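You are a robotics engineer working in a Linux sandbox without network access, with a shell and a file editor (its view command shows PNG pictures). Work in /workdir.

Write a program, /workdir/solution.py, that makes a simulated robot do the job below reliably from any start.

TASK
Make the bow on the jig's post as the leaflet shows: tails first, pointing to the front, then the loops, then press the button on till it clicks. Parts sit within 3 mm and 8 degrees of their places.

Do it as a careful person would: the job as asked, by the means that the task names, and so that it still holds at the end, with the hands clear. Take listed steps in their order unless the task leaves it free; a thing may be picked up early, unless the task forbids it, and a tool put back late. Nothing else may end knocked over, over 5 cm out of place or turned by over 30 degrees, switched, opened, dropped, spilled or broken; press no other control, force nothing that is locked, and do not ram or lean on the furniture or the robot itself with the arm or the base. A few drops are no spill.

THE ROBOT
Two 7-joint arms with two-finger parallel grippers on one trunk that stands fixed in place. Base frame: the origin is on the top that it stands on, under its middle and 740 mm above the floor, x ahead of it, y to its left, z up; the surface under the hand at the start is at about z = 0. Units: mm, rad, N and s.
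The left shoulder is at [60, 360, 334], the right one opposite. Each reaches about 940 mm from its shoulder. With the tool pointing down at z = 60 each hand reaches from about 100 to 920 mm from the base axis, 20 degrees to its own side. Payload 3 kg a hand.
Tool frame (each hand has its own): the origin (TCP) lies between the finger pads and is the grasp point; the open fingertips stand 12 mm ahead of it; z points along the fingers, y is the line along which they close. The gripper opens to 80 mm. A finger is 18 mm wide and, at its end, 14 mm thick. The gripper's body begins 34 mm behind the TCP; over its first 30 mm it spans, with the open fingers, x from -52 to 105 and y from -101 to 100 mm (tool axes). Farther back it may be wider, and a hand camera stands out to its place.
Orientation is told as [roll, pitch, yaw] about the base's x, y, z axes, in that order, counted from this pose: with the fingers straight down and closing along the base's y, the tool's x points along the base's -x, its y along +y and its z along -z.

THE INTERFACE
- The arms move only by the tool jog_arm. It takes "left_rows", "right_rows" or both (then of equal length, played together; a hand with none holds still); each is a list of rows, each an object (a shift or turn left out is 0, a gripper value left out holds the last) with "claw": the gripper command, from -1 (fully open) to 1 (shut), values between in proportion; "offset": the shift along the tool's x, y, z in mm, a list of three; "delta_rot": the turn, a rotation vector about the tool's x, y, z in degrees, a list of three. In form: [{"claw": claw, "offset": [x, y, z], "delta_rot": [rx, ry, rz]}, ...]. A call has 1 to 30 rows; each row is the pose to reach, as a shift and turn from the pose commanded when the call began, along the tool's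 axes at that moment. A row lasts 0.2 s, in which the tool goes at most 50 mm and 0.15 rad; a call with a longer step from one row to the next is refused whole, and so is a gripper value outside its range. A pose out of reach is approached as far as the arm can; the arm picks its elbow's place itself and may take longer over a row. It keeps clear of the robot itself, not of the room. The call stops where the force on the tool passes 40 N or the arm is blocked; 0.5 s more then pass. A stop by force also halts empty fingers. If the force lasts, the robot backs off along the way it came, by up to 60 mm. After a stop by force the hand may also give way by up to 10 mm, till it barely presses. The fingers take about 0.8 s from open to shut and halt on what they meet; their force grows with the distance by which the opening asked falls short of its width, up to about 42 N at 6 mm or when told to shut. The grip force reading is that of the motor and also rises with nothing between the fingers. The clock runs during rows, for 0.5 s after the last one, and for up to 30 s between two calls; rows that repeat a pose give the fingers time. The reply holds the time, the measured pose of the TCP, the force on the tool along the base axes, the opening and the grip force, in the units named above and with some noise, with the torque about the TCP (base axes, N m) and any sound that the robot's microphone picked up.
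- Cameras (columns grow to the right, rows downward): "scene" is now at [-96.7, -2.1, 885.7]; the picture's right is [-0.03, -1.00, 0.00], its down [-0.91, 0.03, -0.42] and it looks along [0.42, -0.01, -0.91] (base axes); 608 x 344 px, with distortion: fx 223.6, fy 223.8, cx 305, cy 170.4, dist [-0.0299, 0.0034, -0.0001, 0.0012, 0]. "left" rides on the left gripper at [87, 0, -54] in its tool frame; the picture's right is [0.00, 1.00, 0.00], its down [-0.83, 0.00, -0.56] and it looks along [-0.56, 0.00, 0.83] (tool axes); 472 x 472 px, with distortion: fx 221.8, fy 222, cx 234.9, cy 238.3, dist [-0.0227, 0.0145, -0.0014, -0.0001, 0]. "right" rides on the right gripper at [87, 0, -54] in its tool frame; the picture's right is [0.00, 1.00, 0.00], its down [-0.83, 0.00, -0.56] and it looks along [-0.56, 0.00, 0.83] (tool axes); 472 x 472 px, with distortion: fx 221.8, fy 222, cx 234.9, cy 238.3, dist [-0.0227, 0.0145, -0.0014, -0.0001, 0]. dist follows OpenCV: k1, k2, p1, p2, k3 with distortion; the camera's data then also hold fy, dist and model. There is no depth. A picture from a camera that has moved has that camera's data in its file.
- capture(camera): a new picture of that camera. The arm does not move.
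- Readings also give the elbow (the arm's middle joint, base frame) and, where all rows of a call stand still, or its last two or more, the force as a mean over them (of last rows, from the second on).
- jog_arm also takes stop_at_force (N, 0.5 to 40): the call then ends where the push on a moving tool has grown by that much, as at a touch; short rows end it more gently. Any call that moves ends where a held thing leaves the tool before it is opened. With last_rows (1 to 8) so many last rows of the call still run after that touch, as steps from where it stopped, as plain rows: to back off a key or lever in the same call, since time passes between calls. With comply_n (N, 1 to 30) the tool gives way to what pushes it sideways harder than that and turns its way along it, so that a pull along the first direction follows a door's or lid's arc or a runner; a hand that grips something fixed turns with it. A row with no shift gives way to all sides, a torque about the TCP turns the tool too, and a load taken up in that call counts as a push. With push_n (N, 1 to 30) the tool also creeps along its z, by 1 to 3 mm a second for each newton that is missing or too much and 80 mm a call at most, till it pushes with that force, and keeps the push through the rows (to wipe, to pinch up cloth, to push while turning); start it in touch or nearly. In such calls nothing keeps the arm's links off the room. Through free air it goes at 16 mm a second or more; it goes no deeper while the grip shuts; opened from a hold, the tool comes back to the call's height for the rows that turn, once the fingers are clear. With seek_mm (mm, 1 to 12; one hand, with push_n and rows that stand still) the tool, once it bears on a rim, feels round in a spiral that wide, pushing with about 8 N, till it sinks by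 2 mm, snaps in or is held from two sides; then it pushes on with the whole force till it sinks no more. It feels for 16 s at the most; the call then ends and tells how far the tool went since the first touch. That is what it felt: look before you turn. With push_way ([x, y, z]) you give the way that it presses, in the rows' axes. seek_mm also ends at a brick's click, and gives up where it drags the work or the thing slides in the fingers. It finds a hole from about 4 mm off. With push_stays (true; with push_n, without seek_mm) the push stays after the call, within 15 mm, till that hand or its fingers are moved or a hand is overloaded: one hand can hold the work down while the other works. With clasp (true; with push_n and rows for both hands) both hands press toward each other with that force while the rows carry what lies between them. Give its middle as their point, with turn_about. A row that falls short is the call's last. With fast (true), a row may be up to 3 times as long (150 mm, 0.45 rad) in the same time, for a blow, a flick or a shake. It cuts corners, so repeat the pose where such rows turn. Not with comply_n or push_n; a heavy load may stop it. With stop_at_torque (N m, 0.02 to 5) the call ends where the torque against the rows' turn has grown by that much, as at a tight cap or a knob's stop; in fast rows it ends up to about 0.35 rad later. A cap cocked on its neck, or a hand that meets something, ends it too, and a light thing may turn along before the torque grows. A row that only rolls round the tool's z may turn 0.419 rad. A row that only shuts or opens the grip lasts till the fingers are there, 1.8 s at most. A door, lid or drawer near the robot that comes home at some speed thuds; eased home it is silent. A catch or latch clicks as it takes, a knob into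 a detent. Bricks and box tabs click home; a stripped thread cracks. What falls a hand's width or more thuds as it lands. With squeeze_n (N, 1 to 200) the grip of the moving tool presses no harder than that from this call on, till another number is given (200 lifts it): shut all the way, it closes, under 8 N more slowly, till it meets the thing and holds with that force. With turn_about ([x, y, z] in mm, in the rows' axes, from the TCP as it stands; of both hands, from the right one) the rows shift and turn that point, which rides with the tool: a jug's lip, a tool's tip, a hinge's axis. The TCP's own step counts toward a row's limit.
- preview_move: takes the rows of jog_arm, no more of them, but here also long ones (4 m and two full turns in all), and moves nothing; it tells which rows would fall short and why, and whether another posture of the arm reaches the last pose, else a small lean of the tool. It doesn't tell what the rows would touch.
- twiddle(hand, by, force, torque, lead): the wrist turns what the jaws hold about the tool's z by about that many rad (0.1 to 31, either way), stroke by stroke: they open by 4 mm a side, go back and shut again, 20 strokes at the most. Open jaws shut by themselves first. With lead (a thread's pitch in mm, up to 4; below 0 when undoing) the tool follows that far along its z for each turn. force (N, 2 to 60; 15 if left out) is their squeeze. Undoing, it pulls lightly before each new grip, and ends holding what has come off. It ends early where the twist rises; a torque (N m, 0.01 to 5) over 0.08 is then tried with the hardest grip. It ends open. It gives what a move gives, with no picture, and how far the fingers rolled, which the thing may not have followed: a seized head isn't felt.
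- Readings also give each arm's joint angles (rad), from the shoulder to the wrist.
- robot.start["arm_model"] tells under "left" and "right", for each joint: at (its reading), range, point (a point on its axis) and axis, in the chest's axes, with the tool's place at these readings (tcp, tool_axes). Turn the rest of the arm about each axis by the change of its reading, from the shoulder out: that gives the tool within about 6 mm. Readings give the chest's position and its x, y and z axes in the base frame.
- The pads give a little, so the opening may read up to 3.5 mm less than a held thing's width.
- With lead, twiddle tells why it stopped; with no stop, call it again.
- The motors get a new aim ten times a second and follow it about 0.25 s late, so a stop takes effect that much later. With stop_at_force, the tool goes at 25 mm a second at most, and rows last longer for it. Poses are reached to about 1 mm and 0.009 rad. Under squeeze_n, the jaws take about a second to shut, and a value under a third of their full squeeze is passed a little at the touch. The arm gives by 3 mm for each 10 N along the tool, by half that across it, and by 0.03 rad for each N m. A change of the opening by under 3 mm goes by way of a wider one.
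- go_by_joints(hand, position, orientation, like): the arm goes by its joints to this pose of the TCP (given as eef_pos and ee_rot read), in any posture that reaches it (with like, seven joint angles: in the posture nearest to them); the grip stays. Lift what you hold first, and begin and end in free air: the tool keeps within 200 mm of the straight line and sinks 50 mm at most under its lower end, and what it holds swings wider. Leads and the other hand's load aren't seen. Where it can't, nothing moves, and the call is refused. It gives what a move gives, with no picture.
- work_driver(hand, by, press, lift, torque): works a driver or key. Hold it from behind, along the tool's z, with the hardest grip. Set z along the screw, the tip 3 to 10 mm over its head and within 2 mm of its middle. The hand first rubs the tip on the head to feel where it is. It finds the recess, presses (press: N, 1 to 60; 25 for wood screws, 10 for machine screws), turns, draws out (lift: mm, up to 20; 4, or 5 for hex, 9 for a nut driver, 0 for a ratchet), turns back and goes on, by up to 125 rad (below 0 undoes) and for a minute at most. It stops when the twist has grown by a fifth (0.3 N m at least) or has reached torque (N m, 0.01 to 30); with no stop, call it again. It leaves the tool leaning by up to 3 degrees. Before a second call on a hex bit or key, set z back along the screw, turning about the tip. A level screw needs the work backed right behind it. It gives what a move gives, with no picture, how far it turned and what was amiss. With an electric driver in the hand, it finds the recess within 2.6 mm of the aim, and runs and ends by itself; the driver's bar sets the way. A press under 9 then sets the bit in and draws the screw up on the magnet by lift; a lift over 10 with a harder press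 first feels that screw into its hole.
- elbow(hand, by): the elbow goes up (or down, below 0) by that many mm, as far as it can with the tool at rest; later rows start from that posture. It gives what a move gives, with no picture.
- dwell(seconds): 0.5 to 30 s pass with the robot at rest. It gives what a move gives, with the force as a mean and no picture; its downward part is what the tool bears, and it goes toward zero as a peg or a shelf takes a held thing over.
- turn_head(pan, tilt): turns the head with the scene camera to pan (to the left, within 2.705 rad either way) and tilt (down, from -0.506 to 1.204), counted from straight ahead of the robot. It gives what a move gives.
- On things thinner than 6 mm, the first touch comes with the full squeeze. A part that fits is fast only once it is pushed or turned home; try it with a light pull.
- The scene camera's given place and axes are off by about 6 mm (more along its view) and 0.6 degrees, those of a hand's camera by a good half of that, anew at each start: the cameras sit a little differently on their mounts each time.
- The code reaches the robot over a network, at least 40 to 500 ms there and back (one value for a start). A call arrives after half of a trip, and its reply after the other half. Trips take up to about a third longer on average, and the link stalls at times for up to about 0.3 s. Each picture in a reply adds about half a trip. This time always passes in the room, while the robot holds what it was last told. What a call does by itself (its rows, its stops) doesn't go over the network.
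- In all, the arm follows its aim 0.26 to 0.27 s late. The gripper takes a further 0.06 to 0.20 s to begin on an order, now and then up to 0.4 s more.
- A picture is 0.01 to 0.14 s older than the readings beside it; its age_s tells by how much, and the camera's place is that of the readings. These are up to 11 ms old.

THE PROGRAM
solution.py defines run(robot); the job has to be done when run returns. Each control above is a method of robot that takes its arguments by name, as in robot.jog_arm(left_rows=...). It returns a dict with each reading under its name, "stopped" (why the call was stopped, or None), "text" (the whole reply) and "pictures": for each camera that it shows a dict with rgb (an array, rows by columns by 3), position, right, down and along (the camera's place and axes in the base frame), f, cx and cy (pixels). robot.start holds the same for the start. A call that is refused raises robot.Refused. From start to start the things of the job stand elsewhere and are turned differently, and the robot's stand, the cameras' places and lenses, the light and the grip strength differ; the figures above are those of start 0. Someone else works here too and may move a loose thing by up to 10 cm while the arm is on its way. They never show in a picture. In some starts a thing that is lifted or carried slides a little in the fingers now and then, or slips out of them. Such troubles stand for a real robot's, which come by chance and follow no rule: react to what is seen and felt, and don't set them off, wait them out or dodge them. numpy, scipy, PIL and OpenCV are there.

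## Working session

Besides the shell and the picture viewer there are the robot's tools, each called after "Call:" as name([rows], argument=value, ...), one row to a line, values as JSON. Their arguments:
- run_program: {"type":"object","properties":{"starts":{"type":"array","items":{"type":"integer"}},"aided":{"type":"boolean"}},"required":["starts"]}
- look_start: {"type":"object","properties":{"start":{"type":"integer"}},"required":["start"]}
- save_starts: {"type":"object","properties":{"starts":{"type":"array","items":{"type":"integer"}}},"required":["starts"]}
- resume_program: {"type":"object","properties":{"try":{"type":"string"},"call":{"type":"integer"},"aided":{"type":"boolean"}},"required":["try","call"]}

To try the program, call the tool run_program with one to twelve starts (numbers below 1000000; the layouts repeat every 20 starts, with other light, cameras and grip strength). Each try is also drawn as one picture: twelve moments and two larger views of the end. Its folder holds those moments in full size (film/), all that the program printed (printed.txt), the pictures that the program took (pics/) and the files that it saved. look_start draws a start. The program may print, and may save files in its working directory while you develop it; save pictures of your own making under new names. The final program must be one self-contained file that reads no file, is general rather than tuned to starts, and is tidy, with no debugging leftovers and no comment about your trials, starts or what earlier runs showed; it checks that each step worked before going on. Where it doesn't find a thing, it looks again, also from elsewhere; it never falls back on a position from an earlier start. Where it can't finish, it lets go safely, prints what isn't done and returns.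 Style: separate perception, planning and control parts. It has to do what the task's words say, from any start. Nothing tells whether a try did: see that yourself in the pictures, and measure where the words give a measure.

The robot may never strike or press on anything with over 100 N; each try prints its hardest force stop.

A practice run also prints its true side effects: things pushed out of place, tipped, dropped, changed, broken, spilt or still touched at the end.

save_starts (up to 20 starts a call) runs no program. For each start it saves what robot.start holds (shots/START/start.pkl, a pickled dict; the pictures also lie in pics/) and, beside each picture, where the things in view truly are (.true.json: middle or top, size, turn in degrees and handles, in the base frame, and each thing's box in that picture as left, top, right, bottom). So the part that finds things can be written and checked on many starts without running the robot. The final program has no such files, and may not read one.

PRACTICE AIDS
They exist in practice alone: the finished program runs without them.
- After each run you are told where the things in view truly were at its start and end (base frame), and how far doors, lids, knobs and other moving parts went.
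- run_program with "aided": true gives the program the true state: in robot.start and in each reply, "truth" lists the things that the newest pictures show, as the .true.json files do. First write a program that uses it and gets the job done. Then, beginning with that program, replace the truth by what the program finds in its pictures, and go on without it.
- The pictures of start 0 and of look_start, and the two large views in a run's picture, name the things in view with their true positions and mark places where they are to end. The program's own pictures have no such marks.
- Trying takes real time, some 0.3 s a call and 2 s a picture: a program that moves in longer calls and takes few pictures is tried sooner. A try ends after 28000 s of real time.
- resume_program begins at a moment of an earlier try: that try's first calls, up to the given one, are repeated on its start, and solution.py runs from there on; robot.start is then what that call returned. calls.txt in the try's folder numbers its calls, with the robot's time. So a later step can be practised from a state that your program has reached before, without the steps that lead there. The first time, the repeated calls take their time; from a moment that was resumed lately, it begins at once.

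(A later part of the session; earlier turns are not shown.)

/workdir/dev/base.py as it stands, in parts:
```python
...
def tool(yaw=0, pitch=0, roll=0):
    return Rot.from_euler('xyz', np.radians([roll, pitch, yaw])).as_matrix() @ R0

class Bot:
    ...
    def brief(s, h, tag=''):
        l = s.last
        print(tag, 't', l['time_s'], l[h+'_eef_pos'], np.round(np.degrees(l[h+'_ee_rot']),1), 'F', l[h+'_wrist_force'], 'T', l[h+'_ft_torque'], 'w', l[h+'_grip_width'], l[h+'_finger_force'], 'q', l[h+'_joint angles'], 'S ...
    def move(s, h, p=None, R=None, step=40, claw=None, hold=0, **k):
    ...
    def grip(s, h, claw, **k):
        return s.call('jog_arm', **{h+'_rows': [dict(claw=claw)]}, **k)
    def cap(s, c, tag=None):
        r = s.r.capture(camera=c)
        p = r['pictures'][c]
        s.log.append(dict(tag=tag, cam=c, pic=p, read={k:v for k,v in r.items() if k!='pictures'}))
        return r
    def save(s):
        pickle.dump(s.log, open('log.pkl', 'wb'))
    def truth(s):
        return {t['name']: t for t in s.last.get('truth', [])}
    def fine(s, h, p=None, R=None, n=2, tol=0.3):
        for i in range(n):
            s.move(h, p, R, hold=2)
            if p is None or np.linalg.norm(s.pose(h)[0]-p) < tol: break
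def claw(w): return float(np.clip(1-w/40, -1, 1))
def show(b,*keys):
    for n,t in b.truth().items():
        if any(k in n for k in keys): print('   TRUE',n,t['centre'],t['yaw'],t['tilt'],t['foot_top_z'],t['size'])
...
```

```bash
cd /workdir; cat lst.py; python lst.py; cat dev/vis.py dev/ba.py dev/mont.py dev/pr.sh; cat runs/013_start0/calls.txt | tail -30
```

```text
import json,pickle
for s in range(20):
    d=pickle.load(open(f'shots/{s}/start.pkl','rb'))
    T={}
    for c in ['scene','left','right']:
        for t in json.load(open(f'shots/{s}/pics/000_{c}.true.json'))['things']:
            T.setdefault(t['name'],(t,[]))[1].append(c[0])
    print('==',s,d['left_eef_pos'],d['right_eef_pos'],d['pictures']['scene']['position'],[v for k,v in d.items() if 'head' in k], d['text'].split('\n')[-1], d['text'].split('\n')[-3])
    for n,(t,c) in sorted(T.items()): print('   ',n.ljust(28),t['centre'],t['size'],t['yaw'],t['tilt'],c, {k:v for k,v in t.items() if k not in('name','centre','size','yaw','tilt','foot_top_z','box')})
== 0 [533.4, 125.7, 298.5] [513.3, -248.8, 264.7] [-96.7  -2.1 885.7] [[-0.033, 1.133]] head pan, tilt: [-0.033, 1.133] chest position: [-0.0, 0.0, 333.9]
    banded ribbon tails          [434.0, 306.0, 6.0] [162.0, 134.0, 12.0] -113.0 0 ['s', 'l', 'r'] {}
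    bow leaflet                  [643.0, 34.0, 133.0] [420.0, 193.0, 265.0] -89.0 0 ['s', 'l', 'r'] {}
    dotted ribbon loops          [303.0, -236.0, 15.0] [180.0, 50.0, 30.0] -85.0 0 ['s', 'l', 'r'] {}
    green bow back               [360.0, 20.0, 51.0] [30.0, 70.0, 81.0] -90.0 0 ['s', 'l', 'r'] {}
    red bow button               [489.0, -362.0, 17.0] [25.0, 25.0, 33.0] -75.0 0 ['s', 'l', 'r'] {}
    red striped ribbon loops     [174.0, -207.0, 15.0] [200.0, 50.0, 30.0] -62.0 0 ['s', 'l', 'r'] {}
    small lime ribbon loops      [467.0, -249.0, 20.0] [111.0, 38.0, 40.0] -118.0 0 ['s', 'l', 'r'] {}
    snowflake ribbon loops       [196.0, 267.0, 15.0] [200.0, 50.0, 30.0] -112.0 0 ['s', 'l', 'r'] {}
== 1 [392.6, 504.3, 291.8] [484.4, 24.5, 319.8] [-98.6  26.6 888.9] [[0.408, 1.086]] head pan, tilt: [0.408, 1.086] chest position: [0.0, 0.2, 334.0]
    banded ribbon tails          [438.0, 588.0, 6.0] [162.0, 134.0, 12.0] -87.0 0 ['s', 'l', 'r'] {}
    bow leaflet                  [643.0, 427.0, 133.0] [420.0, 193.0, 265.0] -89.0 0 ['s', 'l', 'r'] {}
    dotted ribbon loops          [308.0, -12.0, 15.0] [180.0, 50.0, 30.0] -86.0 0 ['s', 'l', 'r'] {}
    green bow back               [360.0, 320.0, 51.0] [30.0, 70.0, 81.0] -90.0 0 ['s', 'l', 'r'] {}
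    red bow button               [533.0, -45.0, 17.0] [25.0, 25.0, 33.0] -52.0 0 ['s', 'l', 'r'] {}
    red striped ribbon loops     [224.0, 1.0, 15.0] [200.0, 50.0, 30.0] -85.0 0 ['s', 'l', 'r'] {}
    small lime ribbon loops      [532.0, 68.0, 20.0] [111.0, 38.0, 40.0] -108.0 0 ['s', 'l', 'r'] {}
== 2 [409.6, 488.8, 317.3] [558.0, 46.5, 341.4] [-99.9  28.9 888.7] [[0.45, 1.087]] head pan, tilt: [0.45, 1.087] chest position: [0.0, 0.1, 334.0]
    banded ribbon tails          [535.0, 641.0, 6.0] [162.0, 134.0, 12.0] -132.0 0 ['s', 'l', 'r'] {}
    bow leaflet                  [620.0, 236.0, 133.0] [420.0, 193.0, 265.0] -91.0 0 ['s', 'l', 'r'] {}
    dotted ribbon loops          [324.0, -4.0, 15.0] [180.0, 50.0, 30.0] -82.0 0 ['s', 'l', 'r'] {}
    green bow back               [360.0, 320.0, 51.0] [30.0, 70.0, 81.0] -90.0 0 ['s', 'l', 'r'] {}
    red bow button               [585.0, -38.0, 17.0] [25.0, 25.0, 33.0] -26.0 0 ['s', 'l', 'r'] {}
    red striped ribbon loops     [159.0, 114.0, 15.0] [200.0, 50.0, 30.0] -55.0 0 ['s', 'l', 'r'] {}
    small lime ribbon loops      [454.0, 50.0, 20.0] [111.0, 38.0, 40.0] -109.0 0 ['s', 'l', 'r'] {}
== 3 [659.8, 192.7, 311.5] [487.8, -274.6, 259.7] [-9.960e+01  3.000e-01  8.835e+02] [[0.005, 1.169]] head pan, tilt: [0.005, 1.169] chest position: [0.2, -0.0, 334.2]
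    banded ribbon tails          [354.0, 328.0, 6.0] [162.0, 134.0, 12.0] -88.0 0 ['s', 'l', 'r'] {}
    bow leaflet                  [583.0, 96.0, 133.0] [420.0, 193.0, 265.0] -89.0 0 ['s', 'l', 'r'] {}
    dotted ribbon loops          [280.0, -248.0, 15.0] [180.0, 50.0, 30.0] -104.0 0 ['s', 'l', 'r'] {}
    green bow back               [310.0, 20.0, 51.0] [30.0, 70.0, 81.0] -90.0 0 ['s', 'l', 'r'] {}
    red bow button               [373.0, -309.0, 17.0] [25.0, 25.0, 33.0] 132.0 0 ['s', 'l', 'r'] {}
    red striped ribbon loops     [147.0, -199.0, 15.0] [200.0, 50.0, 30.0] -67.0 0 ['s', 'l', 'r'] {}
    small lime ribbon loops      [402.0, -194.0, 20.0] [111.0, 38.0, 40.0] -81.0 0 ['s', 'l', 'r'] {}
    snowflake ribbon loops       [200.0, 334.0, 15.0] [200.0, 50.0, 30.0] -109.0 0 ['s', 'l', 'r'] {}
== 4 [496.7, 325.6, 354.1] [531.0, -131.2, 326.0] [-98.   15.6 886.3] [[0.248, 1.124]] head pan, tilt: [0.248, 1.124] chest position: [0.1, 0.1, 334.0]
    banded ribbon tails          [480.0, 415.0, 6.0] [162.0, 134.0, 12.0] -97.0 0 ['s', 'l', 'r'] {}
    bow leaflet                  [602.0, 74.0, 133.0] [420.0, 193.0, 265.0] -87.0 0 ['s', 'l', 'r'] {}
    dotted ribbon loops          [346.0, -196.0, 15.0] [180.0, 50.0, 30.0] -94.0 0 ['s', 'l', 'r'] {}
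    green bow back               [360.0, 120.0, 51.0] [30.0, 70.0, 81.0] -90.0 0 ['s', 'l', 'r'] {}
    red bow button               [463.0, -243.0, 17.0] [25.0, 25.0, 33.0] -106.0 0 ['s', 'l', 'r'] {}
    red striped ribbon loops     [154.0, -74.0, 15.0] [200.0, 50.0, 30.0] -111.0 0 ['s', 'l', 'r'] {}
    small lime ribbon loops      [443.0, -132.0, 20.0] [111.0, 38.0, 40.0] -79.0 0 ['s', 'l', 'r'] {}
    snowflake ribbon loops       [252.0, 423.0, 15.0] [200.0, 50.0, 30.0] 89.0 0 ['s', 'l', 'r'] {}
== 5 [471.9, 264.1, 313.0] [644.6, -189.5, 345.1] [-9.510e+01  4.000e-01  8.873e+02] [[0.005, 1.11]] head pan, tilt: [0.005, 1.11] chest position: [0.0, 0.1, 334.1]
    banded ribbon tails          [466.0, 407.0, 6.0] [162.0, 134.0, 12.0] -80.0 0 ['s', 'l', 'r'] {}
    bow leaflet                  [651.0, 85.0, 133.0] [420.0, 193.0, 265.0] -91.0 0 ['s', 'l', 'r'] {}
    dotted ribbon loops          [368.0, -145.0, 15.0] [180.0, 50.0, 30.0] -112.0 0 ['s', 'l', 'r'] {}
    green bow back               [360.0, 120.0, 51.0] [30.0, 70.0, 81.0] -90.0 0 ['s', 'l', 'r'] {}
    red bow button               [537.0, -265.0, 17.0] [25.0, 25.0, 33.0] -139.0 0 ['s', 'l', 'r'] {}
    red striped ribbon loops     [220.0, -193.0, 15.0] [200.0, 50.0, 30.0] 59.0 0 ['s', 'l', 'r'] {}
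    small lime ribbon loops      [489.0, -141.0, 20.0] [111.0, 38.0, 40.0] -118.0 0 ['s', 'l', 'r'] {}
    snowflake ribbon loops       [232.0, 345.0, 15.0] [200.0, 50.0, 30.0] 64.0 0 ['s', 'l', 'r'] {}
== 6 [530.7, 319.0, 315.1] [662.6, -117.0, 307.5] [-100.4   25.8  887.2] [[0.408, 1.11]] head pan, tilt: [0.408, 1.11] chest position: [0.1, 0.1, 333.9]
    banded ribbon tails          [414.0, 426.0, 6.0] [162.0, 134.0, 12.0] 120.0 0 ['s', 'l', 'r'] {}
    bow leaflet                  [601.0, 90.0, 133.0] [420.0, 193.0, 265.0] -89.0 0 ['s', 'l', 'r'] {}
    dotted ribbon loops          [306.0, -190.0, 15.0] [180.0, 50.0, 30.0] -105.0 0 ['s', 'l', 'r'] {}
    green bow back               [310.0, 120.0, 51.0] [30.0, 70.0, 81.0] -90.0 0 ['s', 'l', 'r'] {}
    red bow button               [515.0, -162.0, 17.0] [25.0, 25.0, 33.0] -84.0 0 ['s', 'l', 'r'] {}
    red striped ribbon loops     [120.0, -117.0, 15.0] [200.0, 50.0, 30.0] -107.0 0 ['s', 'l', 'r'] {}
    small lime ribbon loops      [404.0, -124.0, 20.0] [111.0, 38.0, 40.0] 99.0 0 ['s', 'l', 'r'] {}
    snowflake ribbon loops       [226.0, 459.0, 15.0] [200.0, 50.0, 30.0] -75.0 0 ['s', 'l', 'r'] {}
== 7 [446.4, 319.4, 335.3] [572.4, -136.4, 291.9] [-100.3   16.   884.5] [[0.262, 1.152]] head pan, tilt: [0.262, 1.152] chest position: [-0.0, 0.1, 334.1]
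    banded ribbon tails          [435.0, 380.0, 6.0] [162.0, 134.0, 12.0] -90.0 0 ['s', 'l', 'r'] {}
    bow leaflet                  [616.0, 150.0, 133.0] [420.0, 193.0, 265.0] -89.0 0 ['s', 'l', 'r'] {}
    dotted ribbon loops          [267.0, -193.0, 15.0] [180.0, 50.0, 30.0] -102.0 0 ['s', 'l', 'r'] {}
    green bow back               [360.0, 120.0, 51.0] [30.0, 70.0, 81.0] -90.0 0 ['s', 'l', 'r'] {}
    red bow button               [456.0, -240.0, 17.0] [25.0, 25.0, 33.0] -83.0 0 ['s', 'l', 'r'] {}
    red striped ribbon loops     [135.0, -134.0, 15.0] [200.0, 50.0, 30.0] 92.0 0 ['s', 'l', 'r'] {}
    small lime ribbon loops      [516.0, -157.0, 20.0] [111.0, 38.0, 40.0] -23.0 0 ['s', 'l', 'r'] {}
    snowflake ribbon loops       [243.0, 405.0, 15.0] [200.0, 50.0, 30.0] -87.0 0 ['s', 'l', 'r'] {}
== 8 [604.9, 39.2, 258.8] [467.4, -310.3, 280.9] [-9.490e+01  8.000e-01  8.873e+02] [[0.014, 1.11]] head pan, tilt: [0.014, 1.11] chest position: [-0.0, 0.1, 334.0]
    banded ribbon tails          [451.0, 266.0, 6.0] [162.0, 134.0, 12.0] -112.0 0 ['s', 'l', 'r'] {}
    bow leaflet                  [660.0, -50.0, 133.0] [420.0, 193.0, 265.0] -90.0 0 ['s', 'l', 'r'] {}
    dotted ribbon loops          [354.0, -309.0, 15.0] [180.0, 50.0, 30.0] -88.0 0 ['s', 'l', 'r'] {}
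    green bow back               [360.0, -30.0, 51.0] [30.0, 70.0, 81.0] -90.0 0 ['s', 'l', 'r'] {}
    red bow button               [513.0, -283.0, 17.0] [25.0, 25.0, 33.0] -28.0 0 ['s', 'l', 'r'] {}
    red striped ribbon loops     [217.0, -300.0, 15.0] [200.0, 50.0, 30.0] -69.0 0 ['s', 'l', 'r'] {}
    small lime ribbon loops      [433.0, -291.0, 20.0] [111.0, 38.0, 40.0] -81.0 0 ['s', 'l', 'r'] {}
    snowflake ribbon loops       [257.0, 307.0, 15.0] [200.0, 50.0, 30.0] 98.0 0 ['s', 'l', 'r'] {}
== 9 [609.2, 190.2, 253.9] [627.7, -298.4, 341.9] [-93.9  -2.6 888.2] [[-0.04, 1.094]] head pan, tilt: [-0.04, 1.094] chest position: [-0.0, 0.1, 334.0]
    banded ribbon tails          [444.0, 309.0, 6.0] [162.0, 134.0, 12.0] -87.0 0 ['s', 'l', 'r'] {}
    bow leaflet                  [634.0, -16.0, 133.0] [420.0, 193.0, 265.0] -88.0 0 ['s', 'l', 'r'] {}
    dotted ribbon loops          [374.0, -307.0, 15.0] [180.0, 50.0, 30.0] -91.0 0 ['s', 'l', 'r'] {}
    green bow back               [360.0, 20.0, 51.0] [30.0, 70.0, 81.0] -90.0 0 ['s', 'l', 'r'] {}
    red bow button               [546.0, -275.0, 17.0] [25.0, 25.0, 33.0] -9.0 0 ['s', 'l', 'r'] {}
    red striped ribbon loops     [256.0, -233.0, 15.0] [200.0, 50.0, 30.0] -106.0 0 ['s', 'l', 'r'] {}
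    small lime ribbon loops      [457.0, -231.0, 20.0] [111.0, 38.0, 40.0] -110.0 0 ['s', 'l', 'r'] {}
    snowflake ribbon loops       [256.0, 319.0, 15.0] [200.0, 50.0, 30.0] -111.0 0 ['s', 'l', 'r'] {}
== 10 [599.5, 354.5, 294.1] [648.7, -135.1, 264.5] [-95.   10.6 888.1] [[0.162, 1.098]] head pan, tilt: [0.162, 1.098] chest position: [0.0, 0.0, 333.9]
    banded ribbon tails          [461.0, 483.0, 6.0] [162.0, 134.0, 12.0] -101.0 0 ['s', 'l', 'r'] {}
    bow leaflet                  [642.0, 108.0, 133.0] [420.0, 193.0, 265.0] -92.0 0 ['s', 'l', 'r'] {}
    dotted ribbon loops          [306.0, -195.0, 15.0] [180.0, 50.0, 30.0] -82.0 0 ['s', 'l', 'r'] {}
    green bow back               [360.0, 120.0, 51.0] [30.0, 70.0, 81.0] -90.0 0 ['s', 'l', 'r'] {}
    red bow button               [390.0, -275.0, 17.0] [25.0, 25.0, 33.0] -68.0 0 ['s', 'l', 'r'] {}
    red striped ribbon loops     [212.0, -182.0, 15.0] [200.0, 50.0, 30.0] -95.0 0 ['s', 'l', 'r'] {}
    small lime ribbon loops      [470.0, -163.0, 20.0] [111.0, 38.0, 40.0] -104.0 0 ['s', 'l', 'r'] {}
    snowflake ribbon loops       [212.0, 430.0, 15.0] [200.0, 50.0, 30.0] -63.0 0 ['s', 'l', 'r'] {}
== 11 [370.3, 543.1, 275.4] [564.0, 48.6, 255.1] [-104.2   36.3  888.6] [[0.578, 1.089]] head pan, tilt: [0.578, 1.089] chest position: [0.0, 0.1, 334.0]
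    banded ribbon tails          [454.0, 638.0, 6.0] [162.0, 134.0, 12.0] -37.0 0 ['s', 'l', 'r'] {}
    bow leaflet                  [625.0, 287.0, 133.0] [420.0, 193.0, 265.0] -97.0 0 ['s', 'l', 'r'] {}
    dotted ribbon loops          [338.0, -11.0, 15.0] [180.0, 50.0, 30.0] -112.0 0 ['s', 'l', 'r'] {}
    green bow back               [360.0, 320.0, 51.0] [30.0, 70.0, 81.0] -90.0 0 ['s', 'l', 'r'] {}
    red bow button               [443.0, 1.0, 17.0] [25.0, 25.0, 33.0] 0.0 0 ['s', 'l', 'r'] {}
    red striped ribbon loops     [211.0, 51.0, 15.0] [200.0, 50.0, 30.0] -107.0 0 ['s', 'l', 'r'] {}
    small lime ribbon loops      [438.0, 99.0, 20.0] [111.0, 38.0, 40.0] -91.0 0 ['s', 'l', 'r'] {}
    snowflake ribbon loops       [195.0, 572.0, 15.0] [200.0, 50.0, 30.0] -106.0 0 ['s', 'l', 'r'] {}
== 12 [656.2, 134.2, 304.7] [471.8, -333.8, 289.8] [-96.   14.6 887.7] [[0.225, 1.103]] head pan, tilt: [0.225, 1.103] chest position: [0.2, -0.0, 334.1]
    banded ribbon tails          [433.0, 280.0, 6.0] [162.0, 134.0, 12.0] -82.0 0 ['s', 'l', 'r'] {}
    bow leaflet                  [640.0, 38.0, 133.0] [420.0, 193.0, 265.0] -87.0 0 ['s', 'l', 'r'] {}
    dotted ribbon loops          [327.0, -291.0, 15.0] [180.0, 50.0, 30.0] -86.0 0 ['s', 'l', 'r'] {}
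    green bow back               [360.0, 20.0, 51.0] [30.0, 70.0, 81.0] -90.0 0 ['s', 'l', 'r'] {}
    red bow button               [529.0, -329.0, 17.0] [25.0, 25.0, 33.0] -67.0 0 ['s', 'l', 'r'] {}
    red striped ribbon loops     [212.0, -260.0, 15.0] [200.0, 50.0, 30.0] -81.0 0 ['s', 'l', 'r'] {}
    small lime ribbon loops      [457.0, -230.0, 20.0] [111.0, 38.0, 40.0] -97.0 0 ['s', 'l', 'r'] {}
    snowflake ribbon loops       [219.0, 340.0, 15.0] [200.0, 50.0, 30.0] -100.0 0 ['s', 'l', 'r'] {}
== 13 [464.5, 485.2, 291.4] [599.9, 3.2, 314.3] [-101.8   28.5  887.1] [[0.456, 1.114]] head pan, tilt: [0.456, 1.114] chest position: [-0.0, -0.0, 334.1]
    banded ribbon tails          [437.0, 629.0, 6.0] [162.0, 134.0, 12.0] -103.0 0 ['s', 'l', 'r'] {}
    bow leaflet                  [652.0, 357.0, 133.0] [420.0, 193.0, 265.0] -94.0 0 ['s', 'l', 'r'] {}
    dotted ribbon loops          [335.0, 33.0, 15.0] [180.0, 50.0, 30.0] -90.0 0 ['s', 'l', 'r'] {}
    green bow back               [360.0, 320.0, 51.0] [30.0, 70.0, 81.0] -90.0 0 ['s', 'l', 'r'] {}
    red bow button               [445.0, -92.0, 17.0] [25.0, 25.0, 33.0] 139.0 0 ['s', 'l', 'r'] {}
    red striped ribbon loops     [195.0, 42.0, 15.0] [200.0, 50.0, 30.0] -67.0 0 ['s', 'l', 'r'] {}
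    small lime ribbon loops      [469.0, 73.0, 20.0] [111.0, 38.0, 40.0] -79.0 0 ['s', 'l', 'r'] {}
== 14 [522.8, 9.9, 340.6] [524.6, -361.4, 292.0] [-90.9  -1.7 891. ] [[-0.024, 1.054]] head pan, tilt: [-0.024, 1.054] chest position: [-0.0, 0.1, 333.9]
    banded ribbon tails          [551.0, 268.0, 6.0] [162.0, 134.0, 12.0] 136.0 0 ['s', 'l', 'r'] {}
    bow leaflet                  [648.0, -78.0, 133.0] [420.0, 193.0, 265.0] -93.0 0 ['s', 'l', 'r'] {}
    dotted ribbon loops          [372.0, -384.0, 15.0] [180.0, 50.0, 30.0] -94.0 0 ['s', 'l', 'r'] {}
    green bow back               [360.0, -80.0, 51.0] [30.0, 70.0, 81.0] -90.0 0 ['s', 'l', 'r'] {}
    red bow button               [513.0, -426.0, 17.0] [25.0, 25.0, 33.0] 85.0 0 ['s', 'l', 'r'] {}
    red striped ribbon loops     [267.0, -375.0, 15.0] [200.0, 50.0, 30.0] -99.0 0 ['s', 'l', 'r'] {}
    small lime ribbon loops      [472.0, -317.0, 20.0] [111.0, 38.0, 40.0] -137.0 0 ['s', 'l', 'r'] {}
    snowflake ribbon loops       [348.0, 205.0, 15.0] [200.0, 50.0, 30.0] -107.0 0 ['s', 'l', 'r'] {}
== 15 [570.2, 53.3, 356.5] [429.8, -516.2, 337.1] [-93.9  -2.6 888.3] [[-0.04, 1.094]] head pan, tilt: [-0.04, 1.094] chest position: [0.0, -0.0, 334.0]
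    banded ribbon tails          [443.0, 284.0, 6.0] [162.0, 134.0, 12.0] 167.0 0 ['s', 'l', 'r'] {}
    bow leaflet                  [558.0, -48.0, 133.0] [420.0, 193.0, 265.0] -94.0 0 ['s', 'l', 'r'] {}
    dotted ribbon loops          [316.0, -358.0, 15.0] [180.0, 50.0, 30.0] -89.0 0 ['s', 'l', 'r'] {}
    green bow back               [310.0, -80.0, 51.0] [30.0, 70.0, 81.0] -90.0 0 ['s', 'l', 'r'] {}
    red bow button               [551.0, -420.0, 17.0] [25.0, 25.0, 33.0] 73.0 0 ['s', 'l', 'r'] {}
    red striped ribbon loops     [228.0, -430.0, 15.0] [200.0, 50.0, 30.0] -89.0 0 ['s', 'l', 'r'] {}
    small lime ribbon loops      [389.0, -335.0, 20.0] [111.0, 38.0, 40.0] -77.0 0 ['s', 'l', 'r'] {}
    snowflake ribbon loops       [247.0, 270.0, 15.0] [200.0, 50.0, 30.0] -55.0 0 ['s', 'l', 'r'] {}
== 16 [554.9, -73.7, 294.0] [192.5, -758.5, 323.6] [-100.4  -29.5  888.5] [[-0.461, 1.091]] head pan, tilt: [-0.461, 1.091] chest position: [-0.1, 0.1, 334.1]
    banded ribbon tails          [501.0, 53.0, 6.0] [162.0, 134.0, 12.0] -177.0 0 ['s', 'l', 'r'] {}
    bow leaflet                  [602.0, -328.0, 133.0] [420.0, 193.0, 265.0] -91.0 0 ['s', 'l', 'r'] {}
    dotted ribbon loops          [327.0, -557.0, 15.0] [180.0, 50.0, 30.0] -106.0 0 ['s', 'l', 'r'] {}
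    green bow back               [360.0, -280.0, 51.0] [30.0, 70.0, 81.0] -90.0 0 ['s', 'l', 'r'] {}
    red bow button               [509.0, -652.0, 17.0] [25.0, 25.0, 33.0] -21.0 0 ['s', 'l', 'r'] {}
    red striped ribbon loops     [205.0, -599.0, 15.0] [200.0, 50.0, 30.0] -101.0 0 ['s', 'l', 'r'] {}
    small lime ribbon loops      [438.0, -517.0, 20.0] [111.0, 38.0, 40.0] -78.0 0 ['s', 'l', 'r'] {}
    snowflake ribbon loops       [181.0, -79.0, 15.0] [200.0, 50.0, 30.0] 69.0 0 ['s', 'l', 'r'] {}
== 17 [611.4, 189.5, 332.2] [588.0, -285.8, 327.0] [-9.620e+01  7.000e-01  8.862e+02] [[0.01, 1.127]] head pan, tilt: [0.01, 1.127] chest position: [0.1, -0.2, 334.2]
    banded ribbon tails          [425.0, 305.0, 6.0] [162.0, 134.0, 12.0] -86.0 0 ['s', 'l', 'r'] {}
    bow leaflet                  [637.0, 17.0, 133.0] [420.0, 193.0, 265.0] -86.0 0 ['s', 'l', 'r'] {}
    dotted ribbon loops          [319.0, -273.0, 15.0] [180.0, 50.0, 30.0] -98.0 0 ['s', 'l', 'r'] {}
    green bow back               [360.0, 20.0, 51.0] [30.0, 70.0, 81.0] -90.0 0 ['s', 'l', 'r'] {}
    red bow button               [410.0, -396.0, 17.0] [25.0, 25.0, 33.0] 83.0 0 ['s', 'l', 'r'] {}
    red striped ribbon loops     [193.0, -186.0, 15.0] [200.0, 50.0, 30.0] -81.0 0 ['s', 'l', 'r'] {}
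    small lime ribbon loops      [448.0, -236.0, 20.0] [111.0, 38.0, 40.0] -88.0 0 ['s', 'l', 'r'] {}
    snowflake ribbon loops       [196.0, 218.0, 15.0] [200.0, 50.0, 30.0] -103.0 0 ['s', 'l', 'r'] {}
== 18 [459.5, 521.3, 319.2] [549.2, 96.9, 298.5] [-102.8   32.1  887.7] [[0.511, 1.103]] head pan, tilt: [0.511, 1.103] chest position: [0.1, 0.1, 334.0]
    banded ribbon tails          [457.0, 572.0, 6.0] [162.0, 134.0, 12.0] -96.0 0 ['s', 'l', 'r'] {}
    bow leaflet                  [633.0, 245.0, 133.0] [420.0, 193.0, 265.0] -86.0 0 ['s', 'l', 'r'] {}
    dotted ribbon loops          [311.0, 51.0, 15.0] [180.0, 50.0, 30.0] -104.0 0 ['s', 'l', 'r'] {}
    green bow back               [360.0, 320.0, 51.0] [30.0, 70.0, 81.0] -90.0 0 ['s', 'l', 'r'] {}
    red bow button               [574.0, -39.0, 17.0] [25.0, 25.0, 33.0] -122.0 0 ['s', 'l', 'r'] {}
    red striped ribbon loops     [194.0, 65.0, 15.0] [200.0, 50.0, 30.0] -97.0 0 ['s', 'l', 'r'] {}
    small lime ribbon loops      [448.0, 85.0, 20.0] [111.0, 38.0, 40.0] -95.0 0 ['s', 'l', 'r'] {}
== 19 [575.1, 378.0, 308.4] [549.1, -98.7, 323.2] [-100.2   25.   887.1] [[0.396, 1.112]] head pan, tilt: [0.396, 1.112] chest position: [-0.0, 0.1, 333.8]
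    banded ribbon tails          [549.0, 411.0, 6.0] [162.0, 134.0, 12.0] -139.0 0 ['s', 'l', 'r'] {}
    bow leaflet                  [621.0, -6.0, 133.0] [420.0, 193.0, 265.0] -97.0 0 ['s', 'l', 'r'] {}
    dotted ribbon loops          [300.0, -212.0, 15.0] [180.0, 50.0, 30.0] -124.0 0 ['s', 'l', 'r'] {}
    green bow back               [360.0, 120.0, 51.0] [30.0, 70.0, 81.0] -90.0 0 ['s', 'l', 'r'] {}
    red bow button               [416.0, -272.0, 17.0] [25.0, 25.0, 33.0] -79.0 0 ['s', 'l', 'r'] {}
    red striped ribbon loops     [163.0, -133.0, 15.0] [200.0, 50.0, 30.0] -91.0 0 ['s', 'l', 'r'] {}
    small lime ribbon loops      [458.0, -162.0, 20.0] [111.0, 38.0, 40.0] -98.0 0 ['s', 'l', 'r'] {}
    snowflake ribbon loops       [263.0, 423.0, 15.0] [200.0, 50.0, 30.0] -127.0 0 ['s', 'l', 'r'] {}
import pickle,numpy as np,cv2
exec(open('/workdir/dev/base.py').read())
def proj(c,X):
    d=np.asarray(X,float)-np.array(c['position']); x=d@c['right'];y=d@c['down'];z=d@c['along']
    x=x/z;y=y/z;k1,k2,p1,p2,k3=c['dist'];r2=x*x+y*y;k=1+k1*r2+k2*r2*r2
    return np.stack([c['f']*(x*k+2*p1*x*y+p2*(r2+2*x*x))+c['cx'],c['fy']*(y*k+p1*(r2+2*y*y)+2*p2*x*y)+c['cy']],-1)
def warp(c,X):
    uv=proj(c,X).astype('f'); return cv2.remap(c['rgb'],uv[...,0],uv[...,1],cv2.INTER_CUBIC)
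def sheet(ims,cols,out):
    h=max(i.shape[0] for i in ims);w=max(i.shape[1] for i in ims)
    W=np.zeros((h*((len(ims)+cols-1)//cols),w*cols,3),np.uint8)
    for k,i in enumerate(ims):
        if i.ndim==2: i=np.dstack([i]*3)
        W[(k//cols)*h:(k//cols)*h+i.shape[0],(k%cols)*w:(k%cols)*w+i.shape[1]]=i
    cv2.imwrite(out,W[...,::-1])
exec(open('/workdir/dev/vis.py').read())
from scipy.optimize import least_squares
def adj(c,m):
    A=np.array([c['right'],c['down'],c['along']]).T
    U,_,V=np.linalg.svd(A);A=U@V
    B=A@Rot.from_rotvec(m[3:6]).as_matrix()
    o=dict(c,position=c['position']+A@m[:3],right=B[:,0],down=B[:,1],along=B[:,2])
    if len(m)>6: o['f']=c['f']*(1+m[6]);o['fy']=c['fy']*(1+m[6])
    return o
def norm(c,uv):
    K=np.array([[c['f'],0,c['cx']],[0,c['fy'],c['cy']],[0,0,1]])
    return cv2.undistortPoints(np.asarray(uv,float).reshape(-1,1,2),K,np.array(c['dist'],float)).reshape(-1,2)
def rays(c,uv):
    n=norm(c,uv);d=n[:,:1]*c['right']+n[:,1:]*c['down']+c['along'];return d/np.linalg.norm(d,axis=1)[:,None]
def calib(P,lens=False,verbose=True):
    sift=cv2.SIFT_create(contrastThreshold=0.02,enable_precise_upscale=True)
    F=[sift.detectAndCompute(cv2.cvtColor(c['rgb'],cv2.COLOR_RGB2GRAY),None) for c in P]
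    M=[]
    for i in range(len(P)):
        for j in range(i):
            if F[i][1] is None or F[j][1] is None or len(F[j][0])<2: continue
            m=[a for a,b in cv2.BFMatcher().knnMatch(F[i][1],F[j][1],k=2) if a.distance<.7*b.distance]
            if len(m)<4: continue
            A=np.array([F[i][0][a.queryIdx].pt for a in m]);B=np.array([F[j][0][a.trainIdx].pt for a in m])
            k=np.linalg.norm(A-B,axis=1)>3
            if k.sum()>3: M.append((i,j,A[k],B[k]))
    def res(m):
        C=[adj(c,m) for c in P];o=[]
        for i,j,A,B in M:
            a=rays(C[i],A);b=rays(C[j],B);t=C[j]['position']-C[i]['position']
            na=np.cross(t,a);nb=np.cross(t,b)
            e=(na*b).sum(1)/np.sqrt((na**2).sum(1)+(nb**2).sum(1))
            o.append(e*222)
        return np.concatenate(o)
    m=np.zeros(7 if lens else 6)
    for sc in (3,1,.3):
        r=least_squares(res,m,loss='cauchy',f_scale=sc,x_scale=[1,1,1,.003,.003,.003,.003][:len(m)]);m=r.x
    e=res(m)
    if verbose: print(len(e),np.median(np.abs(e)),np.round(m[:3],2),np.round(np.degrees(m[3:6]),2),m[6:],np.round(np.sqrt(np.diag(np.linalg.inv(r.jac.T@r.jac)))[:3]*.3,2))
    return m
if __name__=='__main__':
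    L=pickle.load(open('runs/006_start0/log.pkl','rb'))
    L3=pickle.load(open('runs/003_start0/log.pkl','rb'))
    out={}
    for h in('left','right'):
        P=[e['pic'] for e in L if e['cam']==h]
        out[h]=calib(P);calib(P,True)
        for e in L:
            if e['cam']==h:
                rd=e['read'];R=rot_of(rd[h+'_ee_rot']);c=e['pic']
                print(np.round(R.T@(c['position']-rd[h+'_eef_pos']),1),np.round(R.T@c['along'],4),np.round(R.T@c['right'],4))
    pickle.dump(out,open('dev/mount0.pkl','wb'))
import sys
from PIL import Image, ImageDraw
# mont.py out cols scale rot files...
out,cols,sc,rot=sys.argv[1],int(sys.argv[2]),float(sys.argv[3]),int(sys.argv[4])
ims=[Image.open(f).convert('RGB') for f in sys.argv[5:]]
ims=[i.rotate(rot).resize((int(i.width*sc),int(i.height*sc)),Image.LANCZOS) for i in ims]
w=max(i.width for i in ims);h=max(i.height for i in ims)
W=Image.new('RGB',(w*cols,h*((len(ims)+cols-1)//cols)))
for k,i in enumerate(ims):
    ImageDraw.Draw(i).text((3,3),sys.argv[5+k].split('/')[-1],fill=(0,255,255))
    W.paste(i,((k%cols)*w,(k//cols)*h))
W.save(out)
sed -E 's/ T \[[^]]*\]//; s/\{\}//; s/ \[[0-9., ]*\]$//; s/\(the readings.*//; s/changed by as much.*//; s/ribbon //; s/\.0([],  ])/\1/g' $1 | cut -c1-${2:-170}
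93 116.8 s jog_arm
94 119.2 s jog_arm
95 120.2 s jog_arm
96 120.3 s capture
97 121.6 s jog_arm
98 121.7 s capture
99 124.1 s jog_arm
100 126.0 s jog_arm
101 126.8 s jog_arm
102 128.8 s jog_arm
103 130.1 s jog_arm
104 131.9 s jog_arm
105 132.0 s capture
106 134.1 s jog_arm
107 134.2 s capture
108 135.9 s jog_arm
109 137.2 s jog_arm
110 137.3 s capture
111 140.3 s jog_arm
112 141.6 s jog_arm
113 142.8 s jog_arm
114 144.0 s jog_arm
115 145.3 s jog_arm
116 145.4 s capture
117 148.9 s jog_arm
118 150.3 s jog_arm
119 151.3 s jog_arm
120 151.4 s capture
121 152.7 s jog_arm
122 152.9 s capture
```

View /workdir/start0/pics/000_scene.png

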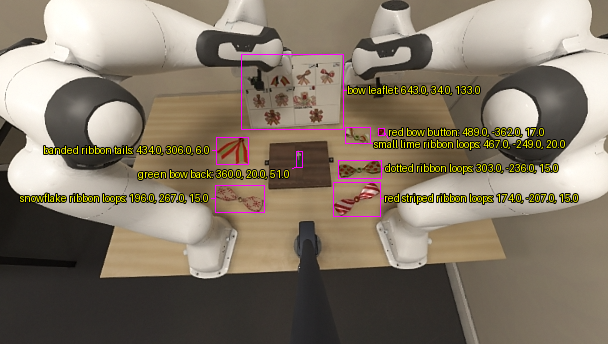

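```bash
cd /workdir; ls runs/013_start0 runs/013_start0/pics runs/003_start0/pics; python dev/mont.py /tmp/m.png 4 0.8 180 $(ls runs/013_start0/pics/*.png | head -12)
```

```text
runs/003_start0/pics:
000_left.json
000_left.png
000_right.json
000_right.png
000_scene.json
000_scene.png
004_left.json
004_left.png
007_left.json
007_left.png
009_left.json
009_left.png
011_left.json
011_left.png
013_left.json
013_left.png
016_left.json
016_left.png
018_left.json
018_left.png
020_left.json
020_left.png
022_left.json
022_left.png
028_left.json
028_left.png
030_left.json
030_left.png
035_left.json
035_left.png
037_left.json
037_left.png
042_left.json
042_left.png
047_left.json
047_left.png
053_right.json
053_right.png
055_right.json
055_right.png
060_right.json
060_right.png
065_right.json
065_right.png
067_right.json
067_right.png
072_right.json
072_right.png
076_right.json
076_right.png

runs/013_start0:
calls.txt
film
film.png
log.pkl
pics
printed.txt
solution.py

runs/013_start0/pics:
058_left.json
058_left.png
066_left.json
066_left.png
069_left.json
069_left.png
072_left.json
072_left.png
079_left.json
079_left.png
084_left.json
084_left.png
087_left.json
087_left.png
098_right.json
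098_right.png
101_right.json
101_right.png
104_right.json
104_right.png
111_right.json
111_right.png
116_right.json
116_right.png
118_right.json
118_right.png
127_right.json
127_right.png
129_right.json
129_right.png
132_right.json
132_right.png
139_right.json
139_right.png
144_right.json
144_right.png
146_right.json
146_right.png
```

View /tmp/m.png

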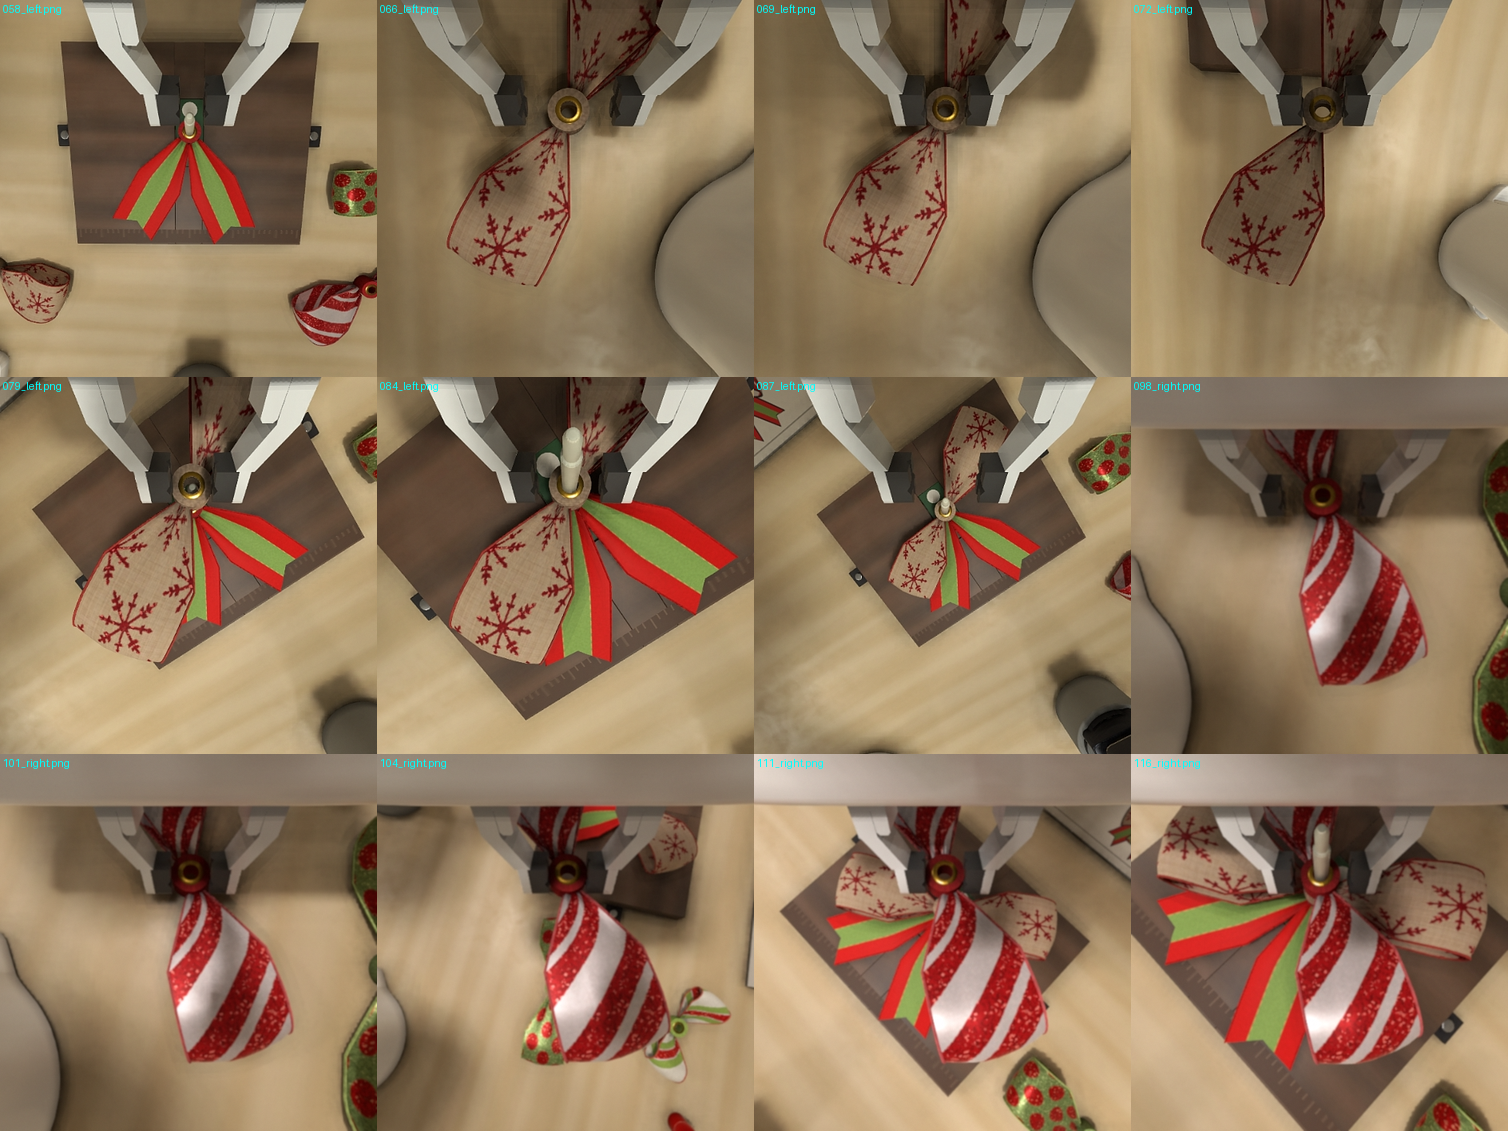

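```bash
cd /workdir/dev; cat > e10.py <<'EOF'
def tilt(yaw,th): return Rot.from_euler('z',yaw,degrees=True).as_matrix()@tool(0,th)
P0=np.array([360,20,0.])
def run(robot):
    b = Bot(robot); h='right'
    b.brief(h); show(b,'')
    # lime
    b.move(h,[420,-200,200],tool(60),claw=claw(44)); b.cap(h,'look'); b.move(h,[430,-220,170],tool(60)); show(b,'lime','button')
    t=b.truth()['small lime ribbon loops'];H=np.array(t['centre'],float);H[2]=0
    R=tool(t['yaw']+180)
    b.move(h,H+[0,0,80],R); t=b.truth()['small lime ribbon loops'];H=np.array(t['centre'],float);H[2]=0;R=tool(t['yaw']+180)
    b.fine(h,H+[0,0,60],R); b.cap(h,'lime')
    b.move(h,H+[0,0,15],R,step=4,stop_at_force=4,hold=1); b.brief(h); b.cap(h,'lime'); show(b,'lime')
    b.grip(h,1,squeeze_n=20); b.brief(h); b.cap(h,'lime'); show(b,'lime')
    b.move(h,H+[0,0,150]); b.move(h,P0+[0,0,150],tool(90)); b.fine(h,P0+[0,0,112],tool(90)); b.brief(h); show(b,'lime')
    e=P0-b.truth()['small lime ribbon loops']['centre'];e[2]=0
    P=P0+np.clip(e,-4,4)
    b.fine(h,P+[0,0,111],tool(90)); b.cap(h,'lime')
    b.move(h,P+[0,0,80],step=2,stop_at_force=6); b.brief(h,'ins'); show(b,'')
    b.grip(h,claw(32)); b.brief(h); b.cap(h,'lime'); show(b,'')
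    b.move(h,P+[0,0,160]); b.cap(h,'lime'); show(b,'')
    # button
    b.move(h,[440,-280,160],tool(0),claw=claw(50)); b.cap(h,'button'); b.move(h,[450,-300,150],tool(0)); show(b,'button')
    t=b.truth()['red bow button'];H=np.array(t['centre'],float);H[2]=0
    b.fine(h,H+[0,0,70],tool(0)); b.cap(h,'button')
    t=b.truth().get('red bow button',t);H=np.array(t['centre'],float);H[2]=0
    b.fine(h,H+[0,0,60],tool(0))
    b.move(h,H+[0,0,22],step=4,stop_at_force=4,hold=1); b.brief(h); b.cap(h,'button'); show(b,'button')
    b.grip(h,1,squeeze_n=200); b.brief(h); b.cap(h,'button'); show(b,'button')
    b.move(h,H+[0,0,170]); b.move(h,P0+[0,0,170]); b.fine(h,P0+[0,0,125],tool(0)); b.brief(h); show(b,'button')
    e=P0-b.truth()['red bow button']['centre'];e[2]=0
    P=P0+np.clip(e,-4,4)
    b.fine(h,P+[0,0,121],tool(0)); b.cap(h,'button'); show(b,'button')
    for i in range(5):
        b.move(h,P+[0,0,90],step=1.5,stop_at_force=[4,8,15,25,35][i]); b.brief(h,'ins'); print(b.last['text']); show(b,'button','lime','back'); b.cap(h,'button')
        if 'click' in b.last['text']: break
    b.grip(h,claw(40)); b.brief(h); b.cap(h,'button')
    b.move(h,P+[0,0,220]); b.cap(h,'end'); show(b,'')
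    b.save()
EOF
cat base.py e10.py > ../solution.py
```

```text
(no output)
```

Call:
resume_program(try="013_start0", call=121, aided=true)

```text
start 0: the program ran to its end; ended at 226 s after 56 calls; force stops 1, the hardest at 42 N; side effects: bow lime loops is still touched; bow button is still touched; picture: runs/014_start0/film.png
truly, at the start (base frame, mm): banded ribbon tails middle [434.0, 306.0, 6.0], turned -113.0 degrees; snowflake ribbon loops middle [196.0, 267.0, 15.0], turned -112.0 degrees; red striped ribbon loops middle [174.0, -207.0, 15.0], turned -62.0 degrees; dotted ribbon loops middle [303.0, -236.0, 15.0], turned -85.0 degrees; small lime ribbon loops middle [467.0, -249.0, 20.0], turned -118.0 degrees; red bow button middle [489.0, -362.0, 17.0], turned -75.0 degrees; bow leaflet middle [643.0, 34.0, 133.0], turned -89.0 degrees; green bow back middle [360.0, 20.0, 51.0], turned -90.0 degrees
truly, at the end (base frame, mm): banded ribbon tails middle [305.0, 24.0, 25.0], turned -94.0 degrees; snowflake ribbon loops middle [360.0, 20.0, 46.0], turned -60.0 degrees; red striped ribbon loops middle [360.0, 20.0, 58.0], turned -122.0 degrees; dotted ribbon loops middle [360.0, 21.0, 185.0], turned 180.0 degrees; small lime ribbon loops middle [360.0, 21.0, 202.0], turned -90.0 degrees; red bow button middle [360.0, 21.0, 213.0], turned -76.0 degrees; green bow back middle [360.0, 20.0, 51.0], turned -90.0 degrees; bow leaflet middle [643.0, 34.0, 133.0], turned -89.0 degrees
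0.0, 91.0] [30.0, 70.0, 81.0]
ins t 217.5 [361.4, 20.5, 103.9] [-0.2  0.2  0.1] F [-2.9, 0.2, 7.1] T [0.0, 0.03, -0.01] w 23.6 42.1 q [-0.953, -0.763, 1.918, 2.354, 1.079, 0.833, 0.18] STOP stopped in row 10 (right hand): the force on the tool passed its limit at 42 N (the readings are from after the stop); the commanded pose is now the measured one {}
time_s: 217.5
left_eef_pos: [421.4, 419.1, 249.0]
left_ee_rot: [-0.002, 0.0, -0.002]
left_wrist_force: [1.1, 0.2, -0.5]
left_ft_torque: [0.01, -0.01, 0.0]
left_grip_width: 32.1
left_finger_force: 0.1
left_joint angles: [-0.044, -0.445, -0.124, 2.754, -0.07, 0.831, -0.11]
left_elbow: [-1.5, 367.7, 654.1]
right_eef_pos: [361.4, 20.5, 103.9]
right_ee_rot: [-0.003, 0.004, 0.002]
right_wrist_force: [-2.9, 0.2, 7.1]
right_ft_torque: [0.0, 0.03, -0.01]
right_grip_width: 23.6
right_finger_force: 42.1
right_joint angles: [-0.953, -0.763, 1.918, 2.354, 1.079, 0.833, 0.18]
right_elbow: [-16.6, -121.0, 541.0]
right joints allow a turn about the tool's z of: [1.745, -4.363]
chest position: [-0.0, 0.0, 333.9]
chest axes: [[1.0, 0.0, 0.0001], [0.0, 1.0, 0.0], [-0.0001, 0.0, 1.0]]
head pan, tilt: [-0.033, 1.133]
stops so far: 1, the hardest at 42 N
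stopped in row 10 (right hand): the force on the tool passed its limit at 42 N (the readings are from after the stop); the commanded pose is now the measured one
   TRUE small lime ribbon loops [361.0, 21.0, 87.0] -90.0 0 [66.0, 107.0] [111.0, 38.0, 40.0]
   TRUE red bow button [361.0, 21.0, 98.0] -76.0 0 [82.0, 115.0] [25.0, 25.0, 33.0]
   TRUE green bow back [361.0, 20.0, 50.0] -90.0 0 [10.0, 91.0] [30.0, 70.0, 81.0]
 t 224.1 [361.3, 20.3, 103.8] [-0.3  0.2  0.1] F [-0.7, -0.1, 3.9] T [-0.01, 0.01, -0.03] w 23.9 0.0 q [-0.951, -0.764, 1.918, 2.354, 1.077, 0.833, 0.18]   {}
   TRUE banded ribbon tails [305.0, 24.0, 25.0] -94.0 1 [18.0, 31.0] [162.0, 134.0, 12.0]
   TRUE snowflake ribbon loops [360.0, 20.0, 46.0] -60.0 1 [30.0, 62.0] [200.0, 50.0, 30.0]
   TRUE red striped ribbon loops [360.0, 20.0, 58.0] -122.0 1 [43.0, 73.0] [200.0, 50.0, 30.0]
   TRUE dotted ribbon loops [360.0, 20.0, 185.0] 180.0 0 [170.0, 200.0] [180.0, 50.0, 30.0]
   TRUE small lime ribbon loops [360.0, 21.0, 202.0] -90.0 0 [182.0, 222.0] [111.0, 38.0, 40.0]
   TRUE red bow button [360.0, 21.0, 213.0] -76.0 0 [197.0, 230.0] [25.0, 25.0, 33.0]
   TRUE green bow back [360.0, 20.0, 51.0] -90.0 0 [10.0, 91.0] [30.0, 70.0, 81.0]
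   TRUE bow leaflet [643.0, 34.0, 133.0] -89.0 0 [0.0, 265.0] [420.0, 193.0, 265.0]
```

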